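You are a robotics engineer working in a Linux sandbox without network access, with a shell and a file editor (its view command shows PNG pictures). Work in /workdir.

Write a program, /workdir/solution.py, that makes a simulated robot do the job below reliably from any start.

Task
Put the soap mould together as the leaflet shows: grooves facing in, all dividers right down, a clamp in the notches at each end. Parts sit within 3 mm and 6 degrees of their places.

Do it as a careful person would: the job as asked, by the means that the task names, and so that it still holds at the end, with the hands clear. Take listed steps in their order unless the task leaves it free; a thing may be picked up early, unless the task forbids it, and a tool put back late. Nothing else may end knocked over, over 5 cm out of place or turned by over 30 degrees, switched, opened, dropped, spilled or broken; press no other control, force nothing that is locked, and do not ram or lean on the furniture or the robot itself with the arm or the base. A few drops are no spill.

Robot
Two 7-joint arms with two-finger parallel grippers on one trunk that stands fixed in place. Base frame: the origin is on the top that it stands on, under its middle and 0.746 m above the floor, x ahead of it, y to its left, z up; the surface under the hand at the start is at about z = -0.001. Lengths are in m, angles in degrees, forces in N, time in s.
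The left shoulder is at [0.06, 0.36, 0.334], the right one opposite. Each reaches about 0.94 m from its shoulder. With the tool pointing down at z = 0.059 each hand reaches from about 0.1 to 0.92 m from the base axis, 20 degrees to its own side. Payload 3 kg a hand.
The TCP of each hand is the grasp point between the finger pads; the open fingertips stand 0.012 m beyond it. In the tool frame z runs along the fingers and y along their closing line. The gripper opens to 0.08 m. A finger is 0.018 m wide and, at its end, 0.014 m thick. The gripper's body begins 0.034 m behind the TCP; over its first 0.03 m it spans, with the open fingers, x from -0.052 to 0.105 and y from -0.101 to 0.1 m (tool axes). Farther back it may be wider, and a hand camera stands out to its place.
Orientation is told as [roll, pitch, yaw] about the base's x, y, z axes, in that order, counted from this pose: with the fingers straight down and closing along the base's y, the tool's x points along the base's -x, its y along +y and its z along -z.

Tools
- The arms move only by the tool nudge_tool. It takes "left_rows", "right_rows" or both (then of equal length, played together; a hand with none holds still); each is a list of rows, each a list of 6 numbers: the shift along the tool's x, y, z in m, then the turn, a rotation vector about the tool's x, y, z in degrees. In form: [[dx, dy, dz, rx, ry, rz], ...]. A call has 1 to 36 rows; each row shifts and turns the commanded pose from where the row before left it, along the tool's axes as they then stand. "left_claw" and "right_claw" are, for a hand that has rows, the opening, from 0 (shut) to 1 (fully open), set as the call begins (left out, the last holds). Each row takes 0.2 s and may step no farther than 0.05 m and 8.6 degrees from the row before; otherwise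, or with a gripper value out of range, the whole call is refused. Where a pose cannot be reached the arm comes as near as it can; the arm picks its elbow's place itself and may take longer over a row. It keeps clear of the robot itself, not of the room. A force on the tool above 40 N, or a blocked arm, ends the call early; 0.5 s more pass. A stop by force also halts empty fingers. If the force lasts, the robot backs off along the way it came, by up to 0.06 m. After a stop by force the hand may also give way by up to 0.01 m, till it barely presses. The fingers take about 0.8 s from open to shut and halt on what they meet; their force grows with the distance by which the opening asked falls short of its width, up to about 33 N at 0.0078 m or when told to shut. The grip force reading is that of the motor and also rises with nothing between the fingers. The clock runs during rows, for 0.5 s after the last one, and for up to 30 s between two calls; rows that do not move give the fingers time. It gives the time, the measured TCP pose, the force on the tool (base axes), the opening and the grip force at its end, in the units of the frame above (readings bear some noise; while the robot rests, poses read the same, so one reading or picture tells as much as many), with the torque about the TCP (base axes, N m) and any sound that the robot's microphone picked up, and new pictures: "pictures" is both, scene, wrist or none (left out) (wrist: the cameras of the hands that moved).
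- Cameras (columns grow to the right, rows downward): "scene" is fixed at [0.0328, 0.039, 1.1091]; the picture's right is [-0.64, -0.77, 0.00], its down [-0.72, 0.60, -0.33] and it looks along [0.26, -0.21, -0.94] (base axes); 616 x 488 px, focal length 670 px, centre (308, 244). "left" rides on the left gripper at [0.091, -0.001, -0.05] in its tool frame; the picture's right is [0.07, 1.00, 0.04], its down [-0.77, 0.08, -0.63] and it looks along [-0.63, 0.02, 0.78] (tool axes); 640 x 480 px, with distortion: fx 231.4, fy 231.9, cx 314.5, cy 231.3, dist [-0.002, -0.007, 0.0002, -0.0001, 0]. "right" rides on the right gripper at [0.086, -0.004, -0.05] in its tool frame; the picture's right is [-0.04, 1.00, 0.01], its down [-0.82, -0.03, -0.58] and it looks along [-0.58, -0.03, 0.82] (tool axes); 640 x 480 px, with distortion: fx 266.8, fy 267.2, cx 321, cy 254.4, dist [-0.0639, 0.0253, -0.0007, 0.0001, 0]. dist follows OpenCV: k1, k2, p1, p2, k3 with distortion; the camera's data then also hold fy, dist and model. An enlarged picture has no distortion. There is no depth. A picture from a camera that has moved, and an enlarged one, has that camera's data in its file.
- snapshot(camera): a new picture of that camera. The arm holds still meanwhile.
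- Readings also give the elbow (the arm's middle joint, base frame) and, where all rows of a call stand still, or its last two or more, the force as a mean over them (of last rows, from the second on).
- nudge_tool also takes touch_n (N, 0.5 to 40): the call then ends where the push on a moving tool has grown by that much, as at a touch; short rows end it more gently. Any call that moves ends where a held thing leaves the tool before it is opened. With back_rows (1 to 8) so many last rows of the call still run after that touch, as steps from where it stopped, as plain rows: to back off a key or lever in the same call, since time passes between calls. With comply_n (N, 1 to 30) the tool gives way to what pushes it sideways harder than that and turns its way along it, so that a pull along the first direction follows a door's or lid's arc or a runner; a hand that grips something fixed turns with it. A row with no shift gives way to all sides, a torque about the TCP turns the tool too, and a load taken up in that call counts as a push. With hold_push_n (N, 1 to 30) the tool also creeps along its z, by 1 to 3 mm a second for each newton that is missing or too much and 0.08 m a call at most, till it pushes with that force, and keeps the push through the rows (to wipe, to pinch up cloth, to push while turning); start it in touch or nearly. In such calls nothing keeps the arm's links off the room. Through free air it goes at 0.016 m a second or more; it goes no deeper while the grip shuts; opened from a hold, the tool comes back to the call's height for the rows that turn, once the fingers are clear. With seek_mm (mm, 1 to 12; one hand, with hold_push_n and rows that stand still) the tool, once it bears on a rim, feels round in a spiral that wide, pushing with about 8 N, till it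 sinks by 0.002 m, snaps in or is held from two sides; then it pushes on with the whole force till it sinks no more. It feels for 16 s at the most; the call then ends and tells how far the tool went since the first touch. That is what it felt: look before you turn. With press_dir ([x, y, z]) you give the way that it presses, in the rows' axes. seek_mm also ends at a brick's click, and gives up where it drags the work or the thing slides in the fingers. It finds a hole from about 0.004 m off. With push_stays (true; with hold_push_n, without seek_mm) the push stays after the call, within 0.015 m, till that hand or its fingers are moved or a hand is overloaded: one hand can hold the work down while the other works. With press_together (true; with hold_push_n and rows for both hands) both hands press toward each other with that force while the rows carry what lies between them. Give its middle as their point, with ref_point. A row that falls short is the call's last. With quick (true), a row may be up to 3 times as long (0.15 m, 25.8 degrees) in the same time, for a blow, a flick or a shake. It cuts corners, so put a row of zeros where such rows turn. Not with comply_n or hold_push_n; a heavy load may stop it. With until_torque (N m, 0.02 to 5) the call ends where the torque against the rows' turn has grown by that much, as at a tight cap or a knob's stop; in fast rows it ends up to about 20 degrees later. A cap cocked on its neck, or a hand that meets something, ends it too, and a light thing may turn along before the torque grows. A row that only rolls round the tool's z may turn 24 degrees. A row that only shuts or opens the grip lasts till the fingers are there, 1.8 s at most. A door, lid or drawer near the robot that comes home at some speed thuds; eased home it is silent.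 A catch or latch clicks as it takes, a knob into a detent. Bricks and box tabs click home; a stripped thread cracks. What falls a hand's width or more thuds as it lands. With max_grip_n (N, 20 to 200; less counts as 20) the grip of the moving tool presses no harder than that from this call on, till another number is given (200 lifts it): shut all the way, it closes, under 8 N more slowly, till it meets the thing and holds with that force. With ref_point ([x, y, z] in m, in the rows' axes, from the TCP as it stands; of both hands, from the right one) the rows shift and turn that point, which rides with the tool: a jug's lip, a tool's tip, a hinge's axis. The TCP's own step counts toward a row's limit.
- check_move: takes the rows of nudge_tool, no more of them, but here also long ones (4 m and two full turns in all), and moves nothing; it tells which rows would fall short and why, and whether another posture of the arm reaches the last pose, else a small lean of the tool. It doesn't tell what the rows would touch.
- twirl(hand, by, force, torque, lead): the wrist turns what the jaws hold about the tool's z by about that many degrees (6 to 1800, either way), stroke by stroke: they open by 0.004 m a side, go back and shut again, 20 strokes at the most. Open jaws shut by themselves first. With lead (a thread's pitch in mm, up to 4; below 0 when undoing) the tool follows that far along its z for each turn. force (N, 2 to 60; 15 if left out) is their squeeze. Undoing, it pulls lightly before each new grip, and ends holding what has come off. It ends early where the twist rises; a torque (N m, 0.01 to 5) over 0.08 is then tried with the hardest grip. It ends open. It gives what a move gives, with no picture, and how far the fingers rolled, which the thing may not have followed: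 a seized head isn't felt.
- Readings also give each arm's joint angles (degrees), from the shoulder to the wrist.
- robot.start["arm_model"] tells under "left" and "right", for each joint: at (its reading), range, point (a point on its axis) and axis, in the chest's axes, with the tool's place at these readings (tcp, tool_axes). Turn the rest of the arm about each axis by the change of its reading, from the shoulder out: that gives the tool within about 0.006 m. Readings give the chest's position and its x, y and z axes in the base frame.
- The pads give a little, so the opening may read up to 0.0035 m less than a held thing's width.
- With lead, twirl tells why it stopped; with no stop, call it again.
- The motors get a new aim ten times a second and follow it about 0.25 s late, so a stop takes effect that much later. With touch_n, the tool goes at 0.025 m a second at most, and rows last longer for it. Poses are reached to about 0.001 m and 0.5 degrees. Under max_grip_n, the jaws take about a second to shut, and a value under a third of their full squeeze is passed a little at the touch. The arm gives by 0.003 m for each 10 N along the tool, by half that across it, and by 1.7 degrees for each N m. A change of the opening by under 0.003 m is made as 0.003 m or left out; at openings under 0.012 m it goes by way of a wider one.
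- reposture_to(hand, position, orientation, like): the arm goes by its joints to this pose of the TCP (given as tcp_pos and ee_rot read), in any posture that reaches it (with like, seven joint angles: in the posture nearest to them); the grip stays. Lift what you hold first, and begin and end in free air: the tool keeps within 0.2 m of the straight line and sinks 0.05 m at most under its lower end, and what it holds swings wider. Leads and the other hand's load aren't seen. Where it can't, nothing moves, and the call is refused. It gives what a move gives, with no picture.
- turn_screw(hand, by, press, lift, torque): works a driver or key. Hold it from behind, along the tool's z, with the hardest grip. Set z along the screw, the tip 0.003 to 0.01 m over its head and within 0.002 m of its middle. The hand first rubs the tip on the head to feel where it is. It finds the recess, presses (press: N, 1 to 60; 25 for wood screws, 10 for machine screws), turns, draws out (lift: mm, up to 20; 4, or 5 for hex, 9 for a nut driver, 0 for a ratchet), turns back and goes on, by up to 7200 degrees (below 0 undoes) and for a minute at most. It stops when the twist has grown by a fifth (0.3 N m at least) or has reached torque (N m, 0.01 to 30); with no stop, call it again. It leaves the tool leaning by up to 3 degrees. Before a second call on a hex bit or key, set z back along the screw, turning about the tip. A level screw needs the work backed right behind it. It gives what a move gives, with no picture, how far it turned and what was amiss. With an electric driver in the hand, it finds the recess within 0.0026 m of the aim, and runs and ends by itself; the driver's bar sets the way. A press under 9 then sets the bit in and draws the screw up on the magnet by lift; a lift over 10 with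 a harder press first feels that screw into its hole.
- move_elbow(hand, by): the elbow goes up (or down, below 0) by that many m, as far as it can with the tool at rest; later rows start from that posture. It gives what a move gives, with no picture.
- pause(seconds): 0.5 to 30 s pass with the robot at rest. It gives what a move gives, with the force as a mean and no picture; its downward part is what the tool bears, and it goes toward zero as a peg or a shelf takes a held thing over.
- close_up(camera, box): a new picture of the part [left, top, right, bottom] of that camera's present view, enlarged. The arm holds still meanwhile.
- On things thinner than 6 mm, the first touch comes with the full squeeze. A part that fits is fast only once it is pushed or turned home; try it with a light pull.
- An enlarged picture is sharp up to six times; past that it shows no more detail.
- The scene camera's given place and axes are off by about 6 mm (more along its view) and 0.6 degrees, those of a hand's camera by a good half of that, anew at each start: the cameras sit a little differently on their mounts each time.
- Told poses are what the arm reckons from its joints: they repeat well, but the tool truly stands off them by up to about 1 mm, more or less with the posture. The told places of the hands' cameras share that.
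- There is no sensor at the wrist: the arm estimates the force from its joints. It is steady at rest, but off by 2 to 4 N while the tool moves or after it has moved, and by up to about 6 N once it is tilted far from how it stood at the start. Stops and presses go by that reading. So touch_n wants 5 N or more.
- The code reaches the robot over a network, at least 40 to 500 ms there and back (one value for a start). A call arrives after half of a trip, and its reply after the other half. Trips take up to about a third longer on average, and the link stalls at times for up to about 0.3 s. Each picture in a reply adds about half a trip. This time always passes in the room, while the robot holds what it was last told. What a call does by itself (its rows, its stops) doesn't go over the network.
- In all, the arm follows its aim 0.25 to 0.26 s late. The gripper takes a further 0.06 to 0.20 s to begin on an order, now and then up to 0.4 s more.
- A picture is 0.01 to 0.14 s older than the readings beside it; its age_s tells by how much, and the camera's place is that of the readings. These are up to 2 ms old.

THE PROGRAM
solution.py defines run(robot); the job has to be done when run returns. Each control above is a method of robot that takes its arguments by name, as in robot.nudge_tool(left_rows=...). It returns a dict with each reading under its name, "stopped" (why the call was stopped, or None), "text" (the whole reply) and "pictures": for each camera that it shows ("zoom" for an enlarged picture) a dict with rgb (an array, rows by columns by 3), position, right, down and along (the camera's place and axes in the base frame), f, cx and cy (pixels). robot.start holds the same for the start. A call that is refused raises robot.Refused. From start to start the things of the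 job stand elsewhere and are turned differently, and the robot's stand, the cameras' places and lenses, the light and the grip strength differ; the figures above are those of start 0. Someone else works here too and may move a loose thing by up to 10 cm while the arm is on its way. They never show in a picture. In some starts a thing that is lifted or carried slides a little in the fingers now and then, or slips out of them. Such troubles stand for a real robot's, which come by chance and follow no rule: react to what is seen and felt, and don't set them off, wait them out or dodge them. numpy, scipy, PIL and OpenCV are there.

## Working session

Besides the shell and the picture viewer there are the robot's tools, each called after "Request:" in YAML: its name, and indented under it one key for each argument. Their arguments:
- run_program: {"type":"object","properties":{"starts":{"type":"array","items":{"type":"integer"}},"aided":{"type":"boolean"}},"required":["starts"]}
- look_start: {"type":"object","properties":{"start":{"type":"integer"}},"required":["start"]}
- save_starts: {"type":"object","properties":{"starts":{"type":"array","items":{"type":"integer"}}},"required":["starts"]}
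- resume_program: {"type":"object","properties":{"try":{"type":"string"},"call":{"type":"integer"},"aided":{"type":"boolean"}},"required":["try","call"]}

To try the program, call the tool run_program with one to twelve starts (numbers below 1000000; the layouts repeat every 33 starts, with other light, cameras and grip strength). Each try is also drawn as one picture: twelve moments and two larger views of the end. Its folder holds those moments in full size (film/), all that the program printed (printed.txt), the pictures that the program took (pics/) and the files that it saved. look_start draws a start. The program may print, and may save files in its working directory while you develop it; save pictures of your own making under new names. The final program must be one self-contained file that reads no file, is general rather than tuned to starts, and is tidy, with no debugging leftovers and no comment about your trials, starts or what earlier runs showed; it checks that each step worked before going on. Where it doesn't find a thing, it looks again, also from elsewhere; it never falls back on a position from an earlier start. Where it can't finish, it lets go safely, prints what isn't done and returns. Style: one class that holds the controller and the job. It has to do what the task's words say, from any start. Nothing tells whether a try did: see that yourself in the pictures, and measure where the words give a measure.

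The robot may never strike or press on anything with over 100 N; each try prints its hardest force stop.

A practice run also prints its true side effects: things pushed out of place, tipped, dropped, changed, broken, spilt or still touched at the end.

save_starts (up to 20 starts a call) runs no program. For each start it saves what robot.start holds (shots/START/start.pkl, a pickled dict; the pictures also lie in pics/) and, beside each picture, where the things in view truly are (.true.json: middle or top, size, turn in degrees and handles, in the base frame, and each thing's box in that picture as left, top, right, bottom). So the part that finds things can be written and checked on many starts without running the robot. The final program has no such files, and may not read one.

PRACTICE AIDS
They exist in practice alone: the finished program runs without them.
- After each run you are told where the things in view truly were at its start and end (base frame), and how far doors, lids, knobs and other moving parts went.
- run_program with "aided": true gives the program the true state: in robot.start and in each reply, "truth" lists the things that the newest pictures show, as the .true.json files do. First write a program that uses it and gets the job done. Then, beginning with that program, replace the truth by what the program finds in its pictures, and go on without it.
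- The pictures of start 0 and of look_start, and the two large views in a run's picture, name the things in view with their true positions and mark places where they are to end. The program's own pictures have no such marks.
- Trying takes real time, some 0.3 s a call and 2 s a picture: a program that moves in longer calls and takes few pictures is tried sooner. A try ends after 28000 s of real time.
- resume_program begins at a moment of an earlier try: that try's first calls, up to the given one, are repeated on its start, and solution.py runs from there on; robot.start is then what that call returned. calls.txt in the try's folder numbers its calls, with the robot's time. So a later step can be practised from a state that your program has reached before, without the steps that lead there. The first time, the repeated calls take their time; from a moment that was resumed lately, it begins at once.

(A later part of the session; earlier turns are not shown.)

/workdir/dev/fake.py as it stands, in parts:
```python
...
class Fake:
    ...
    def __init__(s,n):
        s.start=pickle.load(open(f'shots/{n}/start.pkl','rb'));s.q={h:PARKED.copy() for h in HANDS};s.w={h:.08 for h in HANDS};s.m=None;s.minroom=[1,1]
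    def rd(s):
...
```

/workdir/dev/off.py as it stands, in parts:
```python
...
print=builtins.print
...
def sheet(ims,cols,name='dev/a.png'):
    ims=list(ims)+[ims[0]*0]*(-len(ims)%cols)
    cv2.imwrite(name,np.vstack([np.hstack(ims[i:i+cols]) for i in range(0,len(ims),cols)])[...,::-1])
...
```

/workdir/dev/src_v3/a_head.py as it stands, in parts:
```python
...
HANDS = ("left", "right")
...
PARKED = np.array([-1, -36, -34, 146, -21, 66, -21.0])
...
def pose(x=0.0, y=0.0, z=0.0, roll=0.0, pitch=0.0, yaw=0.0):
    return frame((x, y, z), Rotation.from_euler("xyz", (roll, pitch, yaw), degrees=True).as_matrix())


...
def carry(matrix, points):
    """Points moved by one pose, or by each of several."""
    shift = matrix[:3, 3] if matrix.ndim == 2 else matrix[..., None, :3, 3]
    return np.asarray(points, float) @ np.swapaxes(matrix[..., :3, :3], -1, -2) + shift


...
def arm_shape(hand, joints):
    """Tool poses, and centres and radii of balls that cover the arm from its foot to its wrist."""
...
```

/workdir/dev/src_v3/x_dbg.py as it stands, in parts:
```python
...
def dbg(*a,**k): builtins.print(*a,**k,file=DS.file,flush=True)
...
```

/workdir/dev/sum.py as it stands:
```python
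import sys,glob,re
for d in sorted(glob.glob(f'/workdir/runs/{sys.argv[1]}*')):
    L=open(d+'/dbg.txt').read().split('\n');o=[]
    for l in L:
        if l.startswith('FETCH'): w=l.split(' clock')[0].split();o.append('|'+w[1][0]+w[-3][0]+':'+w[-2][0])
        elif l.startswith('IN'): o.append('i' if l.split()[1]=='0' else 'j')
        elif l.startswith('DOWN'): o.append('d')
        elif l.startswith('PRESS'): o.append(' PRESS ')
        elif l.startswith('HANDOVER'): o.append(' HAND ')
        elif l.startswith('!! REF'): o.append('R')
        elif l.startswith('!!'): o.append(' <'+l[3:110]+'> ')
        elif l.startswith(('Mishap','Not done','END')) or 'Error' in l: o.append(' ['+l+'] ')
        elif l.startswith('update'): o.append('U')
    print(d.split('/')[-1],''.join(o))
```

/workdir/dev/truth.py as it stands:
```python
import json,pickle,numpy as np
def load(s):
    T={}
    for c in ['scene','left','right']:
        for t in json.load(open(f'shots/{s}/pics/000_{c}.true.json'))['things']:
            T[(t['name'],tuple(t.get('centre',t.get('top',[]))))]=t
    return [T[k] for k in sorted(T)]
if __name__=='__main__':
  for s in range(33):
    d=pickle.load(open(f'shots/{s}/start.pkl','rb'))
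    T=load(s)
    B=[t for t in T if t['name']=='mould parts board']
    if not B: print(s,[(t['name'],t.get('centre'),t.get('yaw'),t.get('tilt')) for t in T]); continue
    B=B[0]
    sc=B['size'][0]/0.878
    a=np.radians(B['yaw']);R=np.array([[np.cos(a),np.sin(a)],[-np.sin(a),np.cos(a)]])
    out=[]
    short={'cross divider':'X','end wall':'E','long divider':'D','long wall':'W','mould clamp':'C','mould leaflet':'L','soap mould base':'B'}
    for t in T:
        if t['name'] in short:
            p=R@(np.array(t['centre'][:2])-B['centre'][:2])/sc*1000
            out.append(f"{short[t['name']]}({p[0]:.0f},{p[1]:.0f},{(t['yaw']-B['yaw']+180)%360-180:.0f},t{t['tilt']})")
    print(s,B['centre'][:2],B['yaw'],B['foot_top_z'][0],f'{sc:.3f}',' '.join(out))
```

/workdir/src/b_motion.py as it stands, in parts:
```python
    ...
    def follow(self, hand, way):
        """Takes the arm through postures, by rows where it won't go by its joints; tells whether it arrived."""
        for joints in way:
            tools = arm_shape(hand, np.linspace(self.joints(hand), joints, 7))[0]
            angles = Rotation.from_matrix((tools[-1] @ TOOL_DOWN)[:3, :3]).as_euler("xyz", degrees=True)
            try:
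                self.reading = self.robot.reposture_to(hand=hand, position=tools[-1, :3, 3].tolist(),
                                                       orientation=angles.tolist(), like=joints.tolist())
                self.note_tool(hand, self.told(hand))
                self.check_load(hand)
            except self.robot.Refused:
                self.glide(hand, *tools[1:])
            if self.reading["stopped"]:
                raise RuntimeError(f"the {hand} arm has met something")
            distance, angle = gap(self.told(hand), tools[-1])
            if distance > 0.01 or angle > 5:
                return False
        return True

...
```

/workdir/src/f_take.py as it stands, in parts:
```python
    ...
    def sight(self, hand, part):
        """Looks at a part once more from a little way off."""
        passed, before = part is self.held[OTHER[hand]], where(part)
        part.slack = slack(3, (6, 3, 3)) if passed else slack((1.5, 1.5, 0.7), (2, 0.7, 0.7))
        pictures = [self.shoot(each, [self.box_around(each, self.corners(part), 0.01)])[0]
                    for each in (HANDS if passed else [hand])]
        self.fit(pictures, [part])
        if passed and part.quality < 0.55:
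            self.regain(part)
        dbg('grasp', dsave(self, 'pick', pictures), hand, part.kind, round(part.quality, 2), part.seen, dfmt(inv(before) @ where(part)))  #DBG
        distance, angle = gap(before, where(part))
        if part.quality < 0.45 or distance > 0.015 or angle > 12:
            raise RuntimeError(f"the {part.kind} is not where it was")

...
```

Request:
run_program:
  starts: [69,70,73,74,76,79]
  aided: true

```text
start 69: the program ran to its end; ended at 645 s after 560 calls; force stops 0; side effects: none; picture: runs/026_start69/film.png
truly, at the start (base frame, m): soap mould base middle [0.34, 0.16, 0.014], turned -98.0 degrees; long wall middle [0.412, 0.44, 0.028], turned 79.0 degrees; end wall middle [0.29, -0.025, 0.024], turned -11.0 degrees; mould clamp middle [0.271, -0.215, 0.017], turned 74.0 degrees; long wall middle [0.365, 0.45, 0.028], turned -101.0 degrees; end wall middle [0.282, -0.063, 0.024], turned 169.0 degrees; mould clamp middle [0.21, -0.242, 0.012], turned -116.0 degrees; long divider middle [0.465, 0.42, 0.029], turned -101.0 degrees; cross divider middle [0.275, -0.098, 0.029], turned -11.0 degrees; cross divider middle [0.268, -0.133, 0.029], turned -11.0 degrees; cross divider middle [0.262, -0.167, 0.029], turned -11.0 degrees; mould leaflet middle [0.581, 0.1, 0.126], turned -101.0 degrees; lantern button middle [0.744, -0.444, 0.159], slid to -0.0 (shut 0.0, open 0.005); rechargeable lantern middle [0.785, -0.483, 0.229], turned -133.0 degrees; mould parts board middle [0.354, 0.145, 0.004], turned -101.0 degrees
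truly, at the end (base frame, m): soap mould base middle [0.34, 0.161, 0.014], turned -98.0 degrees; long wall middle [0.405, 0.151, 0.04], turned 82.0 degrees; end wall middle [0.354, 0.254, 0.044], turned 172.0 degrees; mould clamp middle [0.324, 0.048, 0.056], turned -98.0 degrees; long wall middle [0.275, 0.17, 0.04], turned -99.0 degrees; end wall middle [0.326, 0.067, 0.044], turned -8.0 degrees; mould clamp middle [0.357, 0.274, 0.056], turned -98.0 degrees; long divider middle [0.34, 0.161, 0.049], turned 81.0 degrees; cross divider middle [0.347, 0.206, 0.049], turned -8.0 degrees; cross divider middle [0.34, 0.161, 0.049], turned 172.0 degrees; cross divider middle [0.334, 0.116, 0.049], turned 172.0 degrees; emergency lamp crank middle [0.722, -0.703, 0.181], turned to 0.0 degrees (shut 0.0, open 360.0)
truly, parts that move: lantern button slides from 0 (shut) to 5 (open) mm: -0 at the start, -0 to -0 on the way, -0 at the end; carboy pump slides from 0 (shut) to 30 (open) mm: -0 at the start, -0 to -0 on the way, -0 at the end; emergency lamp crank turns from 0 (shut) to 360 (open) degrees: 0 at the start, 0 to 0 on the way, 0 at the end

start 70: the program ran to its end; ended at 730 s after 561 calls; force stops 0; side effects: none; picture: runs/026_start70/film.png
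truly, at the start (base frame, m): soap mould base middle [0.283, -0.06, 0.011], turned -176.0 degrees; long wall middle [0.328, 0.264, 0.027], turned 89.0 degrees; end wall middle [0.286, -0.226, 0.023], turned -1.0 degrees; mould clamp middle [0.263, -0.423, 0.016], turned 71.0 degrees; long wall middle [0.279, 0.265, 0.027], turned -91.0 degrees; end wall middle [0.285, -0.266, 0.023], turned 179.0 degrees; mould clamp middle [0.268, -0.484, 0.016], turned -91.0 degrees; long divider middle [0.384, 0.253, 0.028], turned -91.0 degrees; cross divider middle [0.284, -0.303, 0.028], turned -1.0 degrees; cross divider middle [0.283, -0.339, 0.028], turned -1.0 degrees; cross divider middle [0.282, -0.375, 0.028], turned -1.0 degrees; mould leaflet middle [0.552, -0.049, 0.124], turned -91.0 degrees; mould parts board middle [0.32, -0.044, 0.002], turned -91.0 degrees; carboy pump middle [0.938, -0.108, 0.253], slid to -0.0 (shut 0.0, open 0.03); lantern button middle [0.855, -0.644, 0.156], slid to -0.0 (shut 0.0, open 0.005)
truly, at the end (base frame, m): soap mould base middle [0.283, -0.06, 0.011], turned -176.0 degrees; long wall middle [0.278, 0.006, 0.037], turned -176.0 degrees; end wall middle [0.186, -0.066, 0.041], turned -86.0 degrees; mould clamp middle [0.399, -0.053, 0.056], turned -176.0 degrees; long wall middle [0.287, -0.127, 0.038], turned 4.0 degrees; end wall middle [0.379, -0.054, 0.042], turned 94.0 degrees; mould clamp middle [0.165, -0.067, 0.053], turned 4.0 degrees; long divider middle [0.283, -0.06, 0.046], turned 3.0 degrees; cross divider middle [0.236, -0.063, 0.046], turned 93.0 degrees; cross divider middle [0.282, -0.06, 0.046], turned -87.0 degrees; cross divider middle [0.329, -0.057, 0.047], turned 94.0 degrees
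truly, parts that move: carboy pump slides from 0 (shut) to 30 (open) mm: -0 at the start, -0 to -0 on the way, -0 at the end; lantern button slides from 0 (shut) to 5 (open) mm: -0 at the start, -0 to -0 on the way, -0 at the end

start 73: the program ran to its end; ended at 1232 s after 688 calls; force stops 0; side effects: none; picture: runs/026_start73/film.png
truly, at the start (base frame, m): soap mould base middle [0.321, -0.023, 0.011], turned -84.0 degrees; long wall middle [0.27, 0.272, 0.025], turned 101.0 degrees; end wall middle [0.328, -0.193, 0.021], turned -170.0 degrees; mould clamp middle [0.367, -0.376, 0.014], turned 93.0 degrees; long wall middle [0.224, 0.263, 0.025], turned -79.0 degrees; end wall middle [0.335, -0.23, 0.021], turned -169.0 degrees; mould clamp middle [0.41, -0.516, 0.004], turned 142.0 degrees; long divider middle [0.324, 0.272, 0.026], turned -79.0 degrees; cross divider middle [0.348, -0.256, 0.026], turned 8.0 degrees; cross divider middle [0.348, -0.297, 0.026], turned 11.0 degrees; cross divider middle [0.354, -0.331, 0.026], turned 11.0 degrees; mould leaflet middle [0.563, -0.011, 0.123], turned -78.0 degrees; mould parts board middle [0.324, -0.016, 0.002], turned -79.0 degrees; carboy pump middle [0.952, 0.035, 0.253], slid to -0.0 (shut 0.0, open 0.03)
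truly, at the end (base frame, m): soap mould base middle [0.32, -0.023, 0.011], turned -84.0 degrees; long wall middle [0.384, -0.017, 0.036], turned 96.0 degrees; end wall middle [0.312, 0.068, 0.04], turned -174.0 degrees; mould clamp middle [0.332, -0.134, 0.052], turned -84.0 degrees; long wall middle [0.257, -0.03, 0.036], turned -84.0 degrees; end wall middle [0.33, -0.115, 0.04], turned 6.0 degrees; mould clamp middle [0.309, 0.087, 0.052], turned 96.0 degrees; long divider middle [0.321, -0.024, 0.045], turned -84.0 degrees; cross divider middle [0.325, -0.068, 0.045], turned -174.0 degrees; cross divider middle [0.321, -0.023, 0.045], turned 6.0 degrees; cross divider middle [0.316, 0.021, 0.045], turned -174.0 degrees
truly, parts that move: carboy pump slides from 0 (shut) to 30 (open) mm: -0 at the start, -0 to -0 on the way, -0 at the end

start 74: the program ran to its end; ended at 920 s after 657 calls; force stops 0; side effects: none; picture: runs/026_start74/film.png
truly, at the start (base frame, m): soap mould base middle [0.292, -0.068, 0.013], turned -93.0 degrees; long wall middle [0.327, 0.238, 0.027], turned 87.0 degrees; end wall middle [0.274, -0.25, 0.024], turned -3.0 degrees; mould clamp middle [0.194, -0.453, 0.011], turned -83.0 degrees; long wall middle [0.277, 0.24, 0.027], turned -93.0 degrees; end wall middle [0.272, -0.29, 0.024], turned 177.0 degrees; mould clamp middle [0.235, -0.536, 0.006], turned -82.0 degrees; long divider middle [0.382, 0.225, 0.028], turned -93.0 degrees; cross divider middle [0.27, -0.327, 0.028], turned -3.0 degrees; cross divider middle [0.269, -0.362, 0.028], turned -3.0 degrees; cross divider middle [0.267, -0.398, 0.028], turned -3.0 degrees; mould leaflet middle [0.544, -0.08, 0.124], turned -93.0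 degrees; mould parts board middle [0.312, -0.069, 0.003], turned -93.0 degrees; carboy pump middle [0.918, -0.162, 0.254], slid to -0.0 (shut 0.0, open 0.03)
truly, at the end (base frame, m): soap mould base middle [0.292, -0.068, 0.013], turned -93.0 degrees; long wall middle [0.359, -0.072, 0.039], turned 87.0 degrees; end wall middle [0.287, -0.165, 0.043], turned -3.0 degrees; mould clamp middle [0.286, -0.185, 0.056], turned -93.0 degrees; long wall middle [0.225, -0.065, 0.039], turned -93.0 degrees; end wall middle [0.296, 0.028, 0.043], turned 177.0 degrees; mould clamp middle [0.297, 0.048, 0.056], turned 88.0 degrees; long divider middle [0.292, -0.069, 0.048], turned -93.0 degrees; cross divider middle [0.294, -0.022, 0.048], turned -3.0 degrees; cross divider middle [0.29, -0.115, 0.048], turned -2.0 degrees; cross divider middle [0.292, -0.069, 0.048], turned -3.0 degrees
truly, parts that move: carboy pump slides from 0 (shut) to 30 (open) mm: -0 at the start, -0 to -0 on the way, -0 at the end; lantern button slides from 0 (shut) to 5 (open) mm: -0 at the start, -0 to -0 on the way, -0 at the end; emergency lamp crank turns from 0 (shut) to 360 (open) degrees: 0 at the start, 0 to 0 on the way, 0 at the end

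start 76: the program ran to its end; ended at 876 s after 619 calls; force stops 8, the hardest at 64 N; side effects: sm clamp1 is still touched; picture: runs/026_start76/film.png
truly, at the start (base frame, m): soap mould base middle [0.313, 0.119, 0.01], turned -90.0 degrees; long wall middle [0.333, 0.409, 0.024], turned 90.0 degrees; end wall middle [0.303, -0.054, 0.021], turned 0.0 degrees; mould clamp middle [0.317, -0.239, 0.014], turned 81.0 degrees; long wall middle [0.286, 0.409, 0.024], turned -90.0 degrees; end wall middle [0.303, -0.091, 0.021], turned 180.0 degrees; mould clamp middle [0.232, -0.326, 0.004], turned -143.0 degrees; long divider middle [0.386, 0.4, 0.025], turned -90.0 degrees; cross divider middle [0.303, -0.126, 0.025], turned 0.0 degrees; cross divider middle [0.303, -0.16, 0.025], turned 0.0 degrees; cross divider middle [0.303, -0.193, 0.025], turned 0.0 degrees; mould leaflet middle [0.57, 0.106, 0.123], turned -90.0 degrees; mould parts board middle [0.332, 0.119, 0.001], turned -90.0 degrees; lantern button middle [0.901, -0.497, 0.152], slid to -0.0 (shut 0.0, open 0.005)
truly, at the end (base frame, m): soap mould base middle [0.313, 0.119, 0.01], turned -90.0 degrees; long wall middle [0.376, 0.12, 0.036], turned 90.0 degrees; end wall middle [0.313, 0.028, 0.039], turned 0.0 degrees; mould clamp middle [0.313, 0.009, 0.051], turned -90.0 degrees; long wall middle [0.25, 0.12, 0.036], turned -90.0 degrees; end wall middle [0.314, 0.211, 0.039], turned 180.0 degrees; mould clamp middle [0.842, -0.061, 0.644], turned 112.0 degrees; long divider middle [0.314, 0.12, 0.044], turned -90.0 degrees; cross divider middle [0.313, 0.12, 0.044], turned 180.0 degrees; cross divider middle [0.313, 0.164, 0.044], turned 0.0 degrees; cross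 divider middle [0.313, 0.076, 0.044], turned 180.0 degrees; carboy pump middle [0.957, 0.041, 0.253], slid to -0.0 (shut 0.0, open 0.03)
truly, parts that move: lantern button slides from 0 (shut) to 5 (open) mm: -0 at the start, -0 to -0 on the way, -0 at the end; carboy pump slides from 0 (shut) to 30 (open) mm: -0 at the start, -0 to -0 on the way, -0 at the end

start 79: the program ran to its end; ended at 1020 s after 644 calls; force stops 0; side effects: sm end1 on the floor; picture: runs/026_start79/film.png
truly, at the start (base frame, m): soap mould base middle [0.266, 0.016, 0.009], turned -5.0 degrees; long wall middle [0.339, 0.232, 0.024], turned 82.0 degrees; end wall middle [0.247, -0.217, 0.02], turned -8.0 degrees; mould clamp middle [0.222, -0.405, 0.014], turned 98.0 degrees; long wall middle [0.294, 0.238, 0.024], turned -98.0 degrees; end wall middle [0.241, -0.253, 0.02], turned 172.0 degrees; mould clamp middle [0.214, -0.509, 0.009], turned 131.0 degrees; long divider middle [0.39, 0.215, 0.025], turned -98.0 degrees; cross divider middle [0.237, -0.288, 0.025], turned -8.0 degrees; cross divider middle [0.232, -0.32, 0.025], turned -8.0 degrees; cross divider middle [0.227, -0.353, 0.025], turned -8.0 degrees; mould leaflet middle [0.528, -0.087, 0.124], turned -99.0 degrees; carboy pump middle [0.911, -0.187, 0.253], slid to -0.0 (shut 0.0, open 0.03); mould parts board middle [0.298, -0.052, 0.002], turned -98.0 degrees
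truly, at the end (base frame, m): soap mould base middle [0.266, 0.017, 0.009], turned -5.0 degrees; long wall middle [0.272, 0.078, 0.034], turned 175.0 degrees; end wall middle [0.356, 0.008, 0.039], turned 85.0 degrees; mould clamp middle [0.222, -0.405, 0.014], turned 98.0 degrees; long wall middle [0.26, -0.045, 0.034], turned -5.0 degrees; end wall middle [-0.127, 0.828, -0.749], turned 115.0 degrees; mould clamp middle [0.214, -0.509, 0.009], turned 131.0 degrees; long divider middle [0.39, 0.215, 0.025], turned -98.0 degrees; cross divider middle [0.237, -0.287, 0.025], turned -8.0 degrees; cross divider middle [0.232, -0.32, 0.025], turned -8.0 degrees; cross divider middle [0.227, -0.353, 0.025], turned -8.0 degrees; lantern button middle [0.714, -0.704, 0.156], slid to -0.0 (shut 0.0, open 0.005); rechargeable lantern middle [0.768, -0.713, 0.223], turned -100.0 degrees
truly, parts that move: carboy pump slides from 0 (shut) to 30 (open) mm: -0 at the start, -0 to -0 on the way, -0 at the end; lantern button slides from 0 (shut) to 5 (open) mm: -0 at the start, -0 to -0 on the way, -0 at the end
```

```bash
cd /workdir && python dev/sum.py 026 | cut -c1-1200
```

```text
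026_start69 |lw:lid|lw:rid|ew:rid|ew:lid|ld:lid|cd:lijd|cd:lijdddd|cd:rijd|cc:lij|cc:lijRU [END real 990 cpu 74 call 560 OK [1.  0.7]] 
026_start70 |lw:rid|lw:rid|ew:lid|ew:lid|ld:rid|cd:lijd|cd:lijd|cd:lijd|cc:rij|cc:rijdRU [END real 1020 cpu 80 call 561 OK [1.3 1. ]] 
026_start73 |lw:ridd|lw:rRid|ew:lid|ew:lid|ld:rid|cd:lijd|cd:lijd|cd:l [Mishap: the cross divider is not where it was] RUU [Mishap: no hand can take a cross divider] UU|cd:l HAND ijd|cc:rij|cc:r [Mishap: the fingers missed the clamp] RRUU|cc:r HAND ijU [END real 1433 cpu 104 call 688 OK [1.5 0.2]] 
026_start74 |lw:rid|lw:rid|ew:lid|ew:lid|ld:rid|cd:lijd|cd:lijd|cd:rijd|cc:rRijd|cc:rR <507 nudge_tool None | ["right hand out of reach, approached as far as the arm can: row 11 (row 11: the arm >  <509 nudge_tool None | ["right hand out of reach, approached as far as the arm can: row 1 (row 1: the arm wo>  <510 nudge_tool None | ["right hand out of reach, approached as far as the arm can: row 1 (row 1: the arm wo>  [Mishap: the right hand doesn't get to the clamp] UU|cc:rRijRU PRESS UU [END real 1213 cpu 119 call 657 OK [1.3 0.7]] 
026_start76 |lw:ridd|lw:rid|ew:lid|ew:rid|ld:r <248 nudge_tool stopped in row 5 (right hand): the held thing left the tool; the commanded pose is now the m>  [Mishap: the long divider has slipped out of the fingers] URU|ld:l HAND id|cd:lijd|cd:lijd|cd:rijjd|cc:lijdddd|cc:rRR <582 nudge_tool None | ['right hand out of reach, approached as far as the arm can: row 12 (row 12: joint 5,> RR <586 nudge_tool None | ['right hand out of reach, approached as far as the arm can: row 6 (row 6: joint 6 at> R <588 nudge_tool None | ['right hand out of reach, approached as far as the arm can: row 11 (row 11: joint 6 > R <590 nudge_tool stopped in row 27 (right hand): the force on the tool passed its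 limit at 64 N (the readings>  [Mishap: the right arm has met something]  <592 reposture_to stopped (right hand): the force on the tool passed its limit at 48 N (the readings are fro>  [Mishap: the right arm has met something]  <594 reposture_to stopped (right hand): the force on the tool passed its limit at 49 N (the readings are fro>  [Mishap: the right arm has met something] R <603 reposture_to stopped (right hand): the force on the tool passed its limit at 48 N (the readings are fro>  [Mishap: the 
026_start79 |lw:rid|lw:rid|ew:l <165 reposture_to stopped (left hand): the held thing left the tool; the commanded pose is now the measured >  [Mishap: the end wall has slipped out of the fingers] UU|ew:lid|ew:lR <252 nudge_tool None | ["left hand out of reach, approached as far as the arm can: row 13 (row 13: the arm w> R <255 nudge_tool None | ["left hand out of reach, approached as far as the arm can: row 4 (row 4: the arm wou>  <259 reposture_to stopped (left hand): the held thing left the tool; the commanded pose is now the measured >  [Mishap: the end wall has slipped out of the fingers]  <260 nudge_tool None | ['heard: thud, thud, thud']> UUU [Mishap: no end wall is to be found] UU [Mishap: no end wall is to be found] UU [Mishap: no end wall is to be found] U [Mishap: no hand can take a end wall] UU [Mishap: no hand can take a end wall] RUUU [Mishap: no end wall is to be found]  [END real 998 cpu 110 call 644 BAD [[0.0, 1.0], [2.0, 1.0], [181.0, 180.0], [2.0, 1.0], [234.0, 87.0], [309.0, 87.0], [306.0, 87.0], [310.0, 87.0], [438.0, 77.0], [442.0, 77.0]] [441.5 179.9]] 
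```

```bash
cd /workdir && tac runs/026_start76/dbg.txt | sed '/^FETCH/q' | tac | cut -c1-300 | head -36; echo; grep -A60 -m1 "FETCH end" runs/026_start79/dbg.txt | grep -v -E "   m |over|IN |DOWN" | cut -c1-260 | head -44
```

```text
FETCH clamp right 15.4 clock 783.2 real 1115 cpu 80 call 568
grasp 74 right clamp 0.85 43.0 [-0.7 0.5 -0.3 | 1.2 0.0 -0.0]
  grip [52.3 0.0 18.9 | 15.7 0.0 179.3] 0 short [0.3 -0.2 0.4 | 0.1 -0.1 -0.2]
  width 0.0143 0.015 31.0 [1.0, 0.4, 0.2]
  pull 0.2 [-1.   1.  -0.7]
!! REFUSED reposture_to it found no way there; nothing moved
    right [27.0, 5.0, -44.0, 157.0, -160.0, -29.0, 18.0] -> [42.0, -10.0, -20.0, 143.0, -60.0, 23.0, -77.0] other [-1.0, -36.0, -34.0, 146.0, -21.0, 66.0, -21.0] [ 0.546 -0.161  0.292] [ 44.  86. 115. 125. 135. 144. 154. 164.]
!! REFUSED reposture_to it found no way there; nothing moved
    right [101.0, 37.0, -91.0, 117.0, -141.0, -32.0, 24.0] -> [58.0, 13.0, -0.0, 125.0, 12.0, 48.0, -130.0] other [-1.0, -36.0, -34.0, 146.0, -21.0, 66.0, -21.0] [0.325 0.105 0.18 ] [249. 289. 283. 277. 271. 265. 257. 188.]
!! 582 nudge_tool None | ['right hand out of reach, approached as far as the arm can: row 12 (row 12: joint 5, 6 at its end (1 is at the shoulder); short by 0.021 m and 6.0 degrees)']
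!! REFUSED reposture_to it found no way there; nothing moved
    right [85.0, 48.0, -53.0, 87.0, -163.0, -33.0, 61.0] -> [76.0, 26.0, -25.0, 104.0, -76.0, 12.0, -27.0] other [-1.0, -36.0, -34.0, 146.0, -21.0, 66.0, -21.0] [0.467 0.253 0.277] [241. 244. 250. 242. 217. 195. 178. 167.]
!! REFUSED reposture_to it found no way there; nothing moved
    right [102.0, 60.0, -72.0, 75.0, -129.0, -30.0, 61.0] -> [68.0, 4.0, 4.0, 122.0, 11.0, 57.0, -114.0] other [-1.0, -36.0, -34.0, 146.0, -21.0, 66.0, -21.0] [0.205 0.161 0.269] [121. 155. 165. 161. 166. 163. 105.  68.]
!! 586 nudge_tool None | ['right hand out of reach, approached as far as the arm can: row 6 (row 6: joint 6 at its end (1 is at the shoulder); short by 0.009 m and 4.0 degrees)']
!! REFUSED reposture_to it found no way there; nothing moved
    right [94.0, 65.0, -70.0, 57.0, -140.0, -33.0, 87.0] -> [52.0, 16.0, -13.0, 86.0, -32.0, 19.0, -80.0] other [-1.0, -36.0, -34.0, 146.0, -21.0, 66.0, -21.0] [0.65  0.154 0.587] [ 91. 119. 146. 155. 198. 250. 293. 322.]
!! 588 nudge_tool None | ['right hand out of reach, approached as far as the arm can: row 11 (row 11: joint 6 at its end (1 is at the shoulder); short by 0.006 m and 0.0 degrees)']
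!! REFUSED reposture_to it found no way there; nothing moved
    right [72.0, 63.0, -77.0, 32.0, -120.0, -31.0, 76.0] -> [47.0, 30.0, -62.0, 70.0, -87.0, 2.0, 44.0] other [-1.0, -36.0, -34.0, 146.0, -21.0, 66.0, -21.0] [ 0.842 -0.255  0.676] [168. 252. 335. 362. 388. 414. 440. 465.]
!! 590 nudge_tool stopped in row 27 (right hand): the force on the tool passed its limit at 64 N (the readings are from after the stop); the commanded pose is now the measured one | []
Mishap: the right arm has met something
    real 1159 cpu 82 call 590
!! 592 reposture_to stopped (right hand): the force on the tool passed its limit at 48 N (the readings are from after the stop); the commanded pose is now the measured one | []
Mishap: the right arm has met something
    real 1162 cpu 82 call 592
!! 594 reposture_to stopped (right hand): the force on the tool passed its limit at 49 N (the readings are from after the stop); the commanded pose is now the measured one | []
Mishap: the right arm has met something
    real 1164 cpu 82 call 594
!! REFUSED reposture_to it found no way there; nothing moved
    left [-63.0, 81.0, 116.0, 144.0, -63.0, 96.0, -3.0] -> [-85.0, 89.0, 97.0, 165.0, -83.0, 90.0, -7.0] other [54.0, 34.0, -64.0, 68.0, -76.0, -4.0, 30.0] [0.328 0.21  0.162] [162. 146. 131. 115. 100.  84.  69.  53.]
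!! 603 reposture_to stopped (right hand): the force on the tool passed its limit at 48 N (the readings are from after the stop); the commanded pose is now the measured one | []
Mishap: the right arm has met something
    real 1183 cpu 83 call 603
!! 606 reposture_to stopped (right hand): the force on the tool passed its limit at 48 N (the readings are from after the stop); the commanded pose is now the measured one | []
Mishap: the right arm has met something

FETCH end wall left 6.8 clock 228.0 real 314 cpu 37 call 154
grasp 14 left end wall 0.84 41.5 [-0.1 0.4 0.0 | -0.2 0.0 -0.0]
  grip [35.1 0.0 12.4 | 0.0 0.0 180.0] 0 short [0.2 -0.0 -0.1 | -0.1 -0.0 -0.2]
  width 0.0093 0.0092 22.6 [0.6, 0.3, -0.6]
  pull -0.6 [ 0.9 -0.2 -2.2]
!! 165 reposture_to stopped (left hand): the held thing left the tool; the commanded pose is now the measured one | ['heard: thud', 'stopped (left hand): the held thing left the tool; the commanded pose is now the measured one']
Mishap: the end wall has slipped out of the fingers
    real 334 cpu 37 call 165
update 15 6 base:56/452 long w:83/508 long w:78/269 cross :80/152 end wa:73/240 long d:70/59 cross :83/96 cross :74/32 clamp:63/16 clamp:63/16
  choose end wall [119, 86]
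found end wall 0.81 0.81 288.5 err[-0.2 -0.2 0.7 | -0.3 0.0 0.1]
update 16 6 base:60/605 long w:76/597 long w:78/596 cross :81/24 end wa:76/42 long d:73/148 cross :78/22 cross :91/22 clamp:70/2 end wa:87/220
FETCH end wall left 3.7 clock 319.5 real 386 cpu 42 call 200
grasp 17 left end wall 0.69 41.5 [0.1 0.4 0.0 | 0.3 0.2 -0.0]
  grip [18.5 0.0 12.4 | 0.0 0.0 180.0] 0 short [-0.8 0.0 -0.5 | -0.1 0.1 0.1]
  width 0.0093 0.0092 22.4 [0.6, 0.8, -1.4]
  pull -1.4 [ 1.1 -0.2 -0.7]
SEAT True [[-0.4, 0.6, 0.1], [-0.4, -0.1, -0.0]]
FETCH end wall left 16.4 clock 363.7 real 459 cpu 49 call 238
grasp 23 left end wall 0.85 46.0 [-0.2 -0.1 -0.0 | 0.5 -0.1 -0.0]
  grip [-35.1 0.0 21.1 | 0.0 -20.0 0.0] 0 short [0.4 0.8 -0.0 | 0.2 0.3 0.1]
  width 0.0087 0.0092 22.4 [1.2, -0.5, -0.7]
  pull -0.7 [ 2.7  0.5 -3.9]
!! REFUSED reposture_to it found no way there; nothing moved
    left [-40.0, 26.0, 108.0, 138.0, -6.0, 81.0, -59.0] -> [-61.0, 65.0, 91.0, 172.0, -94.0, 46.0, 20.0] other [-1.0, -36.0, -34.0, 146.0, -21.0, 66.0, -21.0] [0.186 0.066 0.148] [166. 158. 142. 117.  93.  69.  44.  20.]
!! 252 nudge_tool None | ["left hand out of reach, approached as far as the arm can: row 13 (row 13: the arm would meet the robot's body; short by 0.019 m and 7.0 degrees)"]
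!! REFUSED reposture_to it found no way there; nothing moved
    left [-82.0, 54.0, 127.0, 170.0, -44.0, 47.0, -11.0] -> [-59.0, 65.0, 90.0, 172.0, -94.0, 46.0, 22.0] other [-1.0, -36.0, -34.0, 146.0, -21.0, 66.0, -21.0] [0.179 0.06  0.147] [32. 31. 29. 28. 26. 25. 24. 22.]
!! 255 nudge_tool None | ["left hand out of reach, approached as far as the arm can: row 4 (row 4: the arm would meet the robot's body; short by 0.005 m and 0.0 degrees)"]
!! 259 reposture_to stopped (left hand): the held thing left the tool; the commanded pose is now the measured one | ['heard: thud', 'stopped (left hand): the held thing left the tool; the commanded pose is now the measured one']
Mishap: the end wall has slipped out of the fingers
    real 505 cpu 51 call 259
!! 260 nudge_tool None | ['heard: thud, thud, thud']
update 24 6 base:78/29 long d:62/134
  choose end wall [-4, -7]
found end wall 0.34 0.4 115.0 err[115.5 -93.1 -82.0 | 0.6 -0.9 -3.1]
  choose end wall [-3, -6]
found end wall 0.36 0.42 120.0 err[113.7 -93.0 -82.2 | 4.9 179.7 0.8]
  choose end wall [-3, -7]
found end wall 0.35 0.4 115.0 err[115.1 -93.1 -82.0 | 0.5 -0.8 -3.1]
  choose end wall [-10, -16]
found end wall 0.32 0.3 129.5 err[127.4 140.1 -81.4 | -163.3 5.0 1.8]
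  choose end wall [-8, -16]
found end wall 0.31 0.31 130.5 err[128.1 140.1 -81.4 | 2.1 -25.5 174.7]
```

View /workdir/runs/026_start76/film.png

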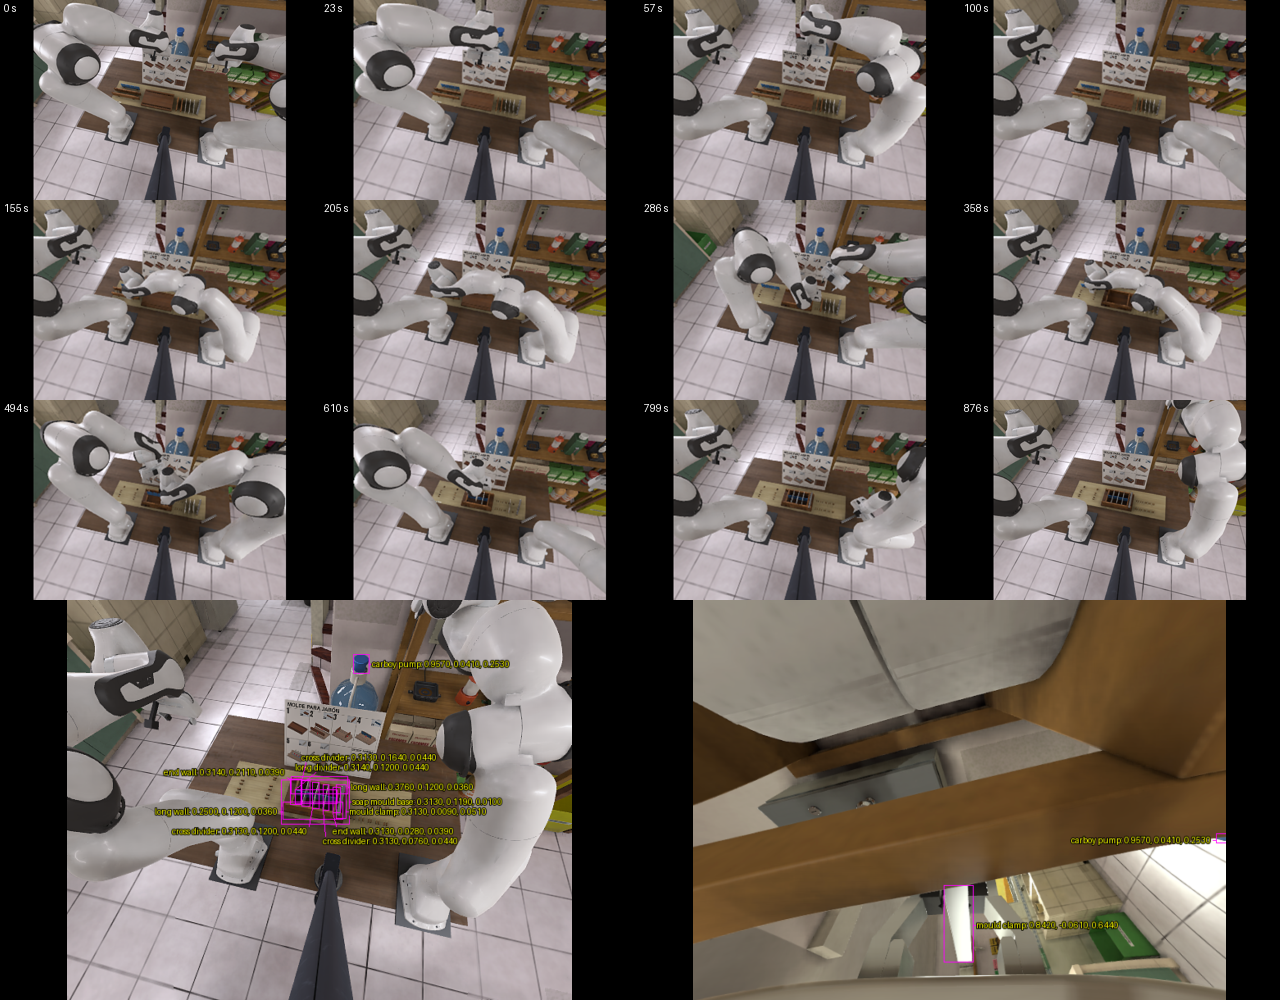

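```bash
cd /workdir && export OPENBLAS_NUM_THREADS=1 && cat > /tmp/t2.py <<'EOF'
exec(open('dev/off.py').read())
import re
for f in sorted(glob.glob('runs/02[3-6]_*/dbg.txt')):
    L=open(f).read().split('\n')
    for a,l in zip(L,L[1:]):
        if 'REFUSED repo' in a:
            h=l.split()[0];A,B=[np.array(eval(x)) for x in re.findall(r'\[[^\]]*\]',l)[:2]]
            T,C,R=arm_shape(h,np.linspace(A,B,21));tr=T[:,:3,3]
            stray=norm(tr-np.linspace(tr[0],tr[-1],21),axis=1).max();sink=min(tr[0,2],tr[-1,2])-tr[:,2].min()
            tilt=np.degrees(np.arccos(-T[:,2,2]))
            d=(norm(C[:,10:16,None]-C[:,None,1:6],axis=-1)-R[10:16,None]-R[1:6])
            i=np.unravel_index(d[-1].argmin(),d[-1].shape)
            print(f[5:16],h[0],A.astype(int)[2:6],B.astype(int),f'stray {stray*1e3:.0f} sink {sink*1e3:.0f} tilt {tilt[0]:.0f} {tilt.max():.0f} {tilt[-1]:.0f} self {d[0].min()*1e3:.0f} {d[-1].min()*1e3:.0f}',int(i[0])+10,int(i[1])+1)
EOF
python /tmp/t2.py
```

```text
023_start39 r [135 148 -36 104] [-90  90 114 171 -57  94  91] stray 20 sink 0 tilt 10 10 9 self 123 48 13 4
023_start39 r [-35 146 -22  66] [ 50 -89 -82 172 -70  82 -55] stray 52 sink 0 tilt 0 14 14 self 152 36 13 3
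023_start39 r [-34 146 -21  66] [ 59 -93 -72 172 -69  91 -35] stray 32 sink 0 tilt 1 6 6 self 151 40 13 3
023_start39 r [140 150 -38 102] [-116   96  105  172  -75   96  -51] stray 42 sink 0 tilt 2 2 2 self 118 38 13 4
023_start39 r [126 158 -46  79] [-116   96  105  172  -75   96  -51] stray 17 sink 0 tilt 3 3 2 self 91 38 13 4
023_start39 r [-12 162 -19  83] [ 98 -69 -60 172 -78  93 -45] stray 32 sink 0 tilt 11 28 28 self 99 47 13 3
023_start39 l [-36 162 -41  82] [115 -59 -62 172 -67  67 117] stray 13 sink 0 tilt 8 9 9 self 83 -4 12 4
023_start45 l [-14 172 -18  46] [ 52 -85 -67 172 -67  88  25] stray 42 sink 0 tilt 6 6 0 self 59 -8 12 4
023_start45 r [ 90  45 -58 134] [  16   81   93   74  -63  116 -135] stray 17 sink 0 tilt 29 29 28 self 283 267 10 5
023_start45 r [-12 171  -3  30] [109 -51 -53 172 -79  73 -53] stray 35 sink 0 tilt 9 32 32 self 70 52 13 3
023_start55 r [ 74 156 -12  -1] [-121   57  105  172  -64   68 -145] stray 33 sink 0 tilt 38 38 10 self 94 38 13 4
023_start55 r [128 170 -42  80] [-121   57  105  172  -64   68 -145] stray 6 sink 0 tilt 10 10 10 self 54 38 13 4
023_start55 l [-51 118 108  10] [ 154  -22  -92  140  144  -24 -176] stray 52 sink 0 tilt 64 64 20 self 198 140 10 5
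023_start55 l [-13 167  38   8] [ 112  -12  -37  160  157  -10 -168] stray 49 sink 0 tilt 21 28 21 self 75 44 14 4
023_start60 l [  1 166 -17  44] [ 27 -91 -69 172 -71  89  19] stray 82 sink 0 tilt 13 14 5 self 83 -13 12 4
023_start63 r [-3 92 16 89] [ 74  30   0 109   7  32 -28] stray 42 sink 0 tilt 25 25 10 self 258 229 10 5
023_start63 r [129 157 -41  89] [-108   96  109  172  -62   99   85] stray 25 sink 0 tilt 9 10 10 self 95 40 13 4
024_start39 r [114 127 -67  99] [-123   97  116  167  -67   99 -159] stray 10 sink 0 tilt 3 4 4 self 175 61 10 5
024_start39 l [ 95 154 -49  69] [-61  82 107 166 -66  92  39] stray 11 sink 0 tilt 19 19 8 self 82 16 12 3
024_start39 l [  8 141 -61  81] [126 -75 -74 167 -73  80 105] stray 129 sink 0 tilt 63 63 2 self 158 5 12 4
024_start39 l [-34 146 -21  66] [102 -91 -80 165 -81  93  -1] stray 71 sink 0 tilt 1 2 1 self 131 9 12 4
024_start39 r [  8 121  68  86] [ 68  -9  -4 161  -2  28 -15] stray 55 sink 0 tilt 70 70 0 self 202 99 10 5
024_start39 l [120 154 -60  90] [-55  81 108 166 -74  86 111] stray 8 sink 0 tilt 3 4 4 self 88 11 12 3
025_start46 r [  6 143  84  65] [  54    4    0  146   -1   30 -120] stray 41 sink 0 tilt 70 70 0 self 142 141 10 5
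026_start69 l [-42 156 -37  66] [ 82 -79 -83 167 -78  76 -27] stray 39 sink 0 tilt 11 11 6 self 100 -1 12 4
026_start70 r [125 165 -52  68] [-81  57 108 167 -66  53   9] stray 5 sink 0 tilt 9 9 9 self 69 60 10 5
026_start73 r [  1 146  -1  28] [ 75  27  -1 111   1  42 -27] stray 31 sink 0 tilt 0 0 0 self 141 225 10 5
026_start73 r [134 139 -35 102] [-91  91 104 167 -68  91 109] stray 42 sink 0 tilt 8 9 9 self 148 60 10 5
026_start73 r [125 143 -52 113] [-114   96  107  164  -71  110   21] stray 19 sink 0 tilt 10 12 10 self 135 70 10 5
026_start73 r [  42  162 -144  -30] [ -97   36   76  163 -103   32   86] stray 38 sink 4 tilt 8 15 13 self 43 73 10 5
026_start74 r [   2  160 -151  -21] [-29 -17   5 152 -85  14   9] stray 54 sink 0 tilt 10 46 46 self 90 123 10 5
026_start74 r [109 148 -48 107] [-140   76   98  172  -68  102 -155] stray 21 sink 0 tilt 28 29 28 self 118 36 13 4
026_start74 r [116 136 -58 130] [-131   94   93  167  -73  118   33] stray 25 sink 0 tilt 28 30 27 self 152 59 10 5
026_start74 r [118 159 -51  65] [-85  54 102 167 -67  51 -19] stray 7 sink 0 tilt 8 8 7 self 87 60 10 5
026_start76 l [-11 156 -17  80] [118 -84 -77 167 -76  87 117] stray 68 sink 0 tilt 8 8 0 self 109 2 12 4
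026_start76 r [ -44  157 -160  -29] [ 42 -10 -20 143 -60  23 -77] stray 81 sink 0 tilt 10 39 37 self 75 156 10 5
026_start76 r [ -91  117 -141  -32] [  58   13    0  125   12   48 -130] stray 154 sink 6 tilt 37 48 10 self 228 195 10 5
026_start76 r [ -53   87 -163  -33] [ 76  26 -25 104 -76  12 -27] stray 67 sink 15 tilt 37 55 54 self 274 244 10 5
026_start76 r [ -72   75 -129  -30] [  68    4    4  122   11   57 -114] stray 169 sink 8 tilt 53 62 10 self 288 201 10 5
026_start76 r [ -70   57 -140  -33] [ 52  16 -13  86 -32  19 -80] stray 76 sink 0 tilt 57 76 63 self 297 268 10 5
026_start76 r [ -77   32 -120  -31] [ 47  30 -62  70 -87   2  44] stray 78 sink 0 tilt 75 96 95 self 292 290 10 5
026_start76 l [116 144 -63  96] [-85  89  97 165 -83  90  -7] stray 21 sink 0 tilt 1 1 1 self 128 7 12 3
026_start76 r [-48  73 -65   3] [  38   16  -45  114 -113  -13   15] stray 48 sink 0 tilt 88 88 48 self 287 230 10 5
026_start79 l [108 138  -6  81] [-61  65  91 172 -94  46  20] stray 92 sink 13 tilt 35 35 21 self 179 -29 12 3
026_start79 l [127 170 -44  47] [-59  65  90 172 -94  46  22] stray 15 sink 0 tilt 14 20 20 self 38 -29 12 3
026_start79 r [127 160 -52  83] [-99  73 112 166 -66  72  15] stray 5 sink 0 tilt 6 7 7 self 85 64 10 5
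```

```bash
cd /workdir && export OPENBLAS_NUM_THREADS=1 && cat > /tmp/t3.py <<'EOF'
exec(open('dev/off.py').read())
ims=[]
for n in (0,1,3,4,6,7,8,10,13,20,22,30):
    s=pickle.load(open(f'shots/{n}/start.pkl','rb'))['pictures']['scene']
    X,Y=np.meshgrid(np.linspace(1.0,-0.3,325),np.linspace(0.8,-0.9,425),indexing='ij')
    P=np.dstack([X,Y,0*X])-s['position']
    d=P@s['along'];u=P@s['right']/d*s['f']+s['cx'];v=P@s['down']/d*s['f']+s['cy']
    im=cv2.remap(np.ascontiguousarray(s['rgb']),u.astype('f'),v.astype('f'),cv2.INTER_LINEAR)
    for x in (0,0.6): cv2.line(im,(0,int((1-x)*250)),(425,int((1-x)*250)),(255,255,0),1)
    for y in (-0.5,0,0.5): cv2.line(im,(int((.8-y)*250),0),(int((.8-y)*250),325),(255,255,0),1)
    cv2.putText(im,str(n),(5,20),0,.7,(255,0,0),2);ims.append(im)
sheet(ims,4)
for h in HANDS: print(arm_shape(h,PARKED)[0][0][:3,3])
EOF
python /tmp/t3.py
```

```text
[0.36 0.6  0.34]
[ 0.36 -0.6   0.34]
```

View /workdir/dev/a.png

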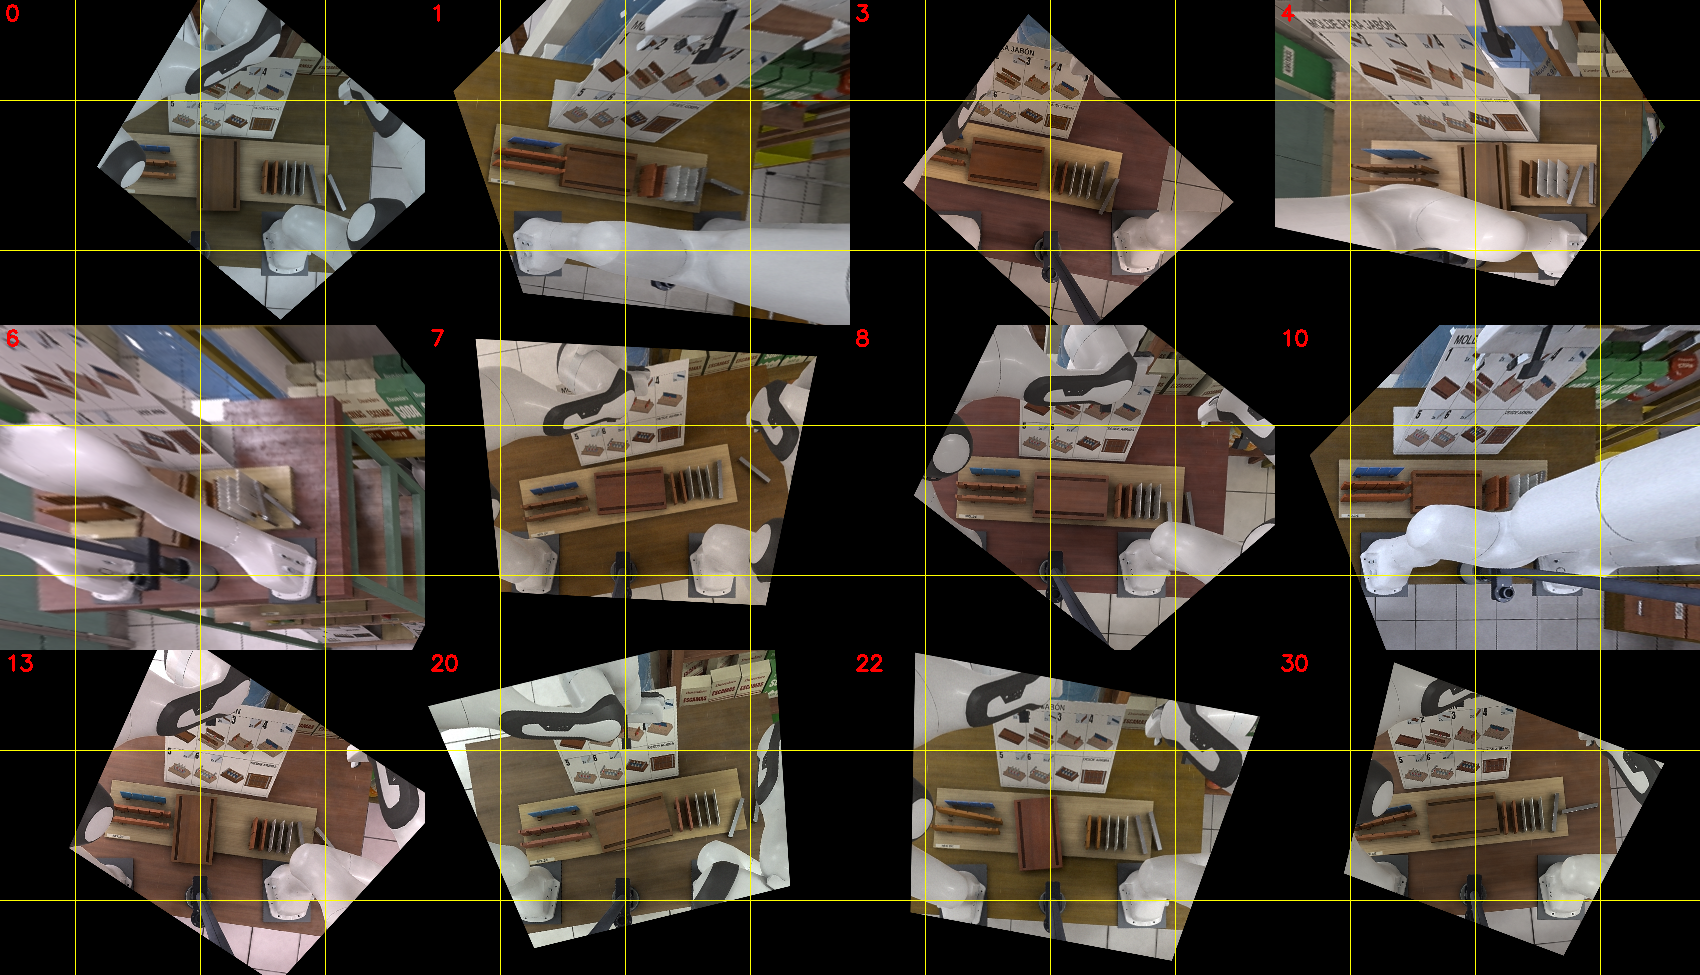

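```bash
cd /workdir && export OPENBLAS_NUM_THREADS=1 && ls runs | tail -3 && cat > /tmp/t4.py <<'EOF'
exec(open('dev/off.py').read())
R={}
for n in range(33):
    T=load(n);L=[t for t in T if t['name']=='mould leaflet'][0];F=pose(*L['centre'][:2],yaw=L['yaw']+90)
    for t in T:
        if t['name'] not in('long wall','end wall','cross divider','long divider','mould leaflet'): R.setdefault(t['name'],[]).append(np.r_[carry(inv(F),t['centre']),t['centre'][:2]])
    R.setdefault('leaflet',[]).append(np.r_[L['centre'],L['yaw']+90,0])
for k,v in R.items(): print(k,len(v),np.min(v,0),np.max(v,0))
EOF
python /tmp/t4.py
```

```text
026_start74
026_start76
026_start79
carboy pump 28 [ 0.38 -0.07  0.25  0.89 -0.26] [ 0.4  -0.04  0.26  0.97  0.11]
mould clamp 65 [-0.34 -0.5   0.    0.17 -0.62] [-0.23 -0.32  0.02  0.43 -0.17]
mould parts board 31 [-0.24 -0.    0.    0.27 -0.15] [-0.23  0.04  0.01  0.35  0.17]
soap mould base 33 [-0.28 -0.05  0.01  0.26 -0.15] [-0.24  0.06  0.02  0.34  0.18]
leaflet 33 [  0.51  -0.15   0.12 -11.     0.  ] [ 0.58  0.11  0.13 13.    0.  ]
lantern button 8 [ 0.26 -0.6   0.16  0.74 -0.67] [ 0.35 -0.5   0.16  0.95 -0.44]
rechargeable lantern 7 [ 0.31 -0.61  0.21  0.81 -0.54] [ 0.39 -0.52  0.23  0.95 -0.43]
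```

```bash
cd /workdir && export OPENBLAS_NUM_THREADS=1 && python - <<'EOF'
import cv2,glob,numpy as np
fs=[sorted(glob.glob('runs/026_start76/film/*'))[3],sorted(glob.glob('runs/026_start79/film/*'))[3]]
import pickle
ims=[cv2.resize(cv2.imread(f),(616,488)) for f in fs]
for n in (6,1):
    ims.append(cv2.resize(pickle.load(open(f'shots/{n}/start.pkl','rb'))['pictures']['scene']['rgb'][...,::-1],(616,488)))
cv2.imwrite('dev/a.png',np.vstack([np.hstack(ims[:2]),np.hstack(ims[2:])]))
EOF
```

```text
(no output)
```

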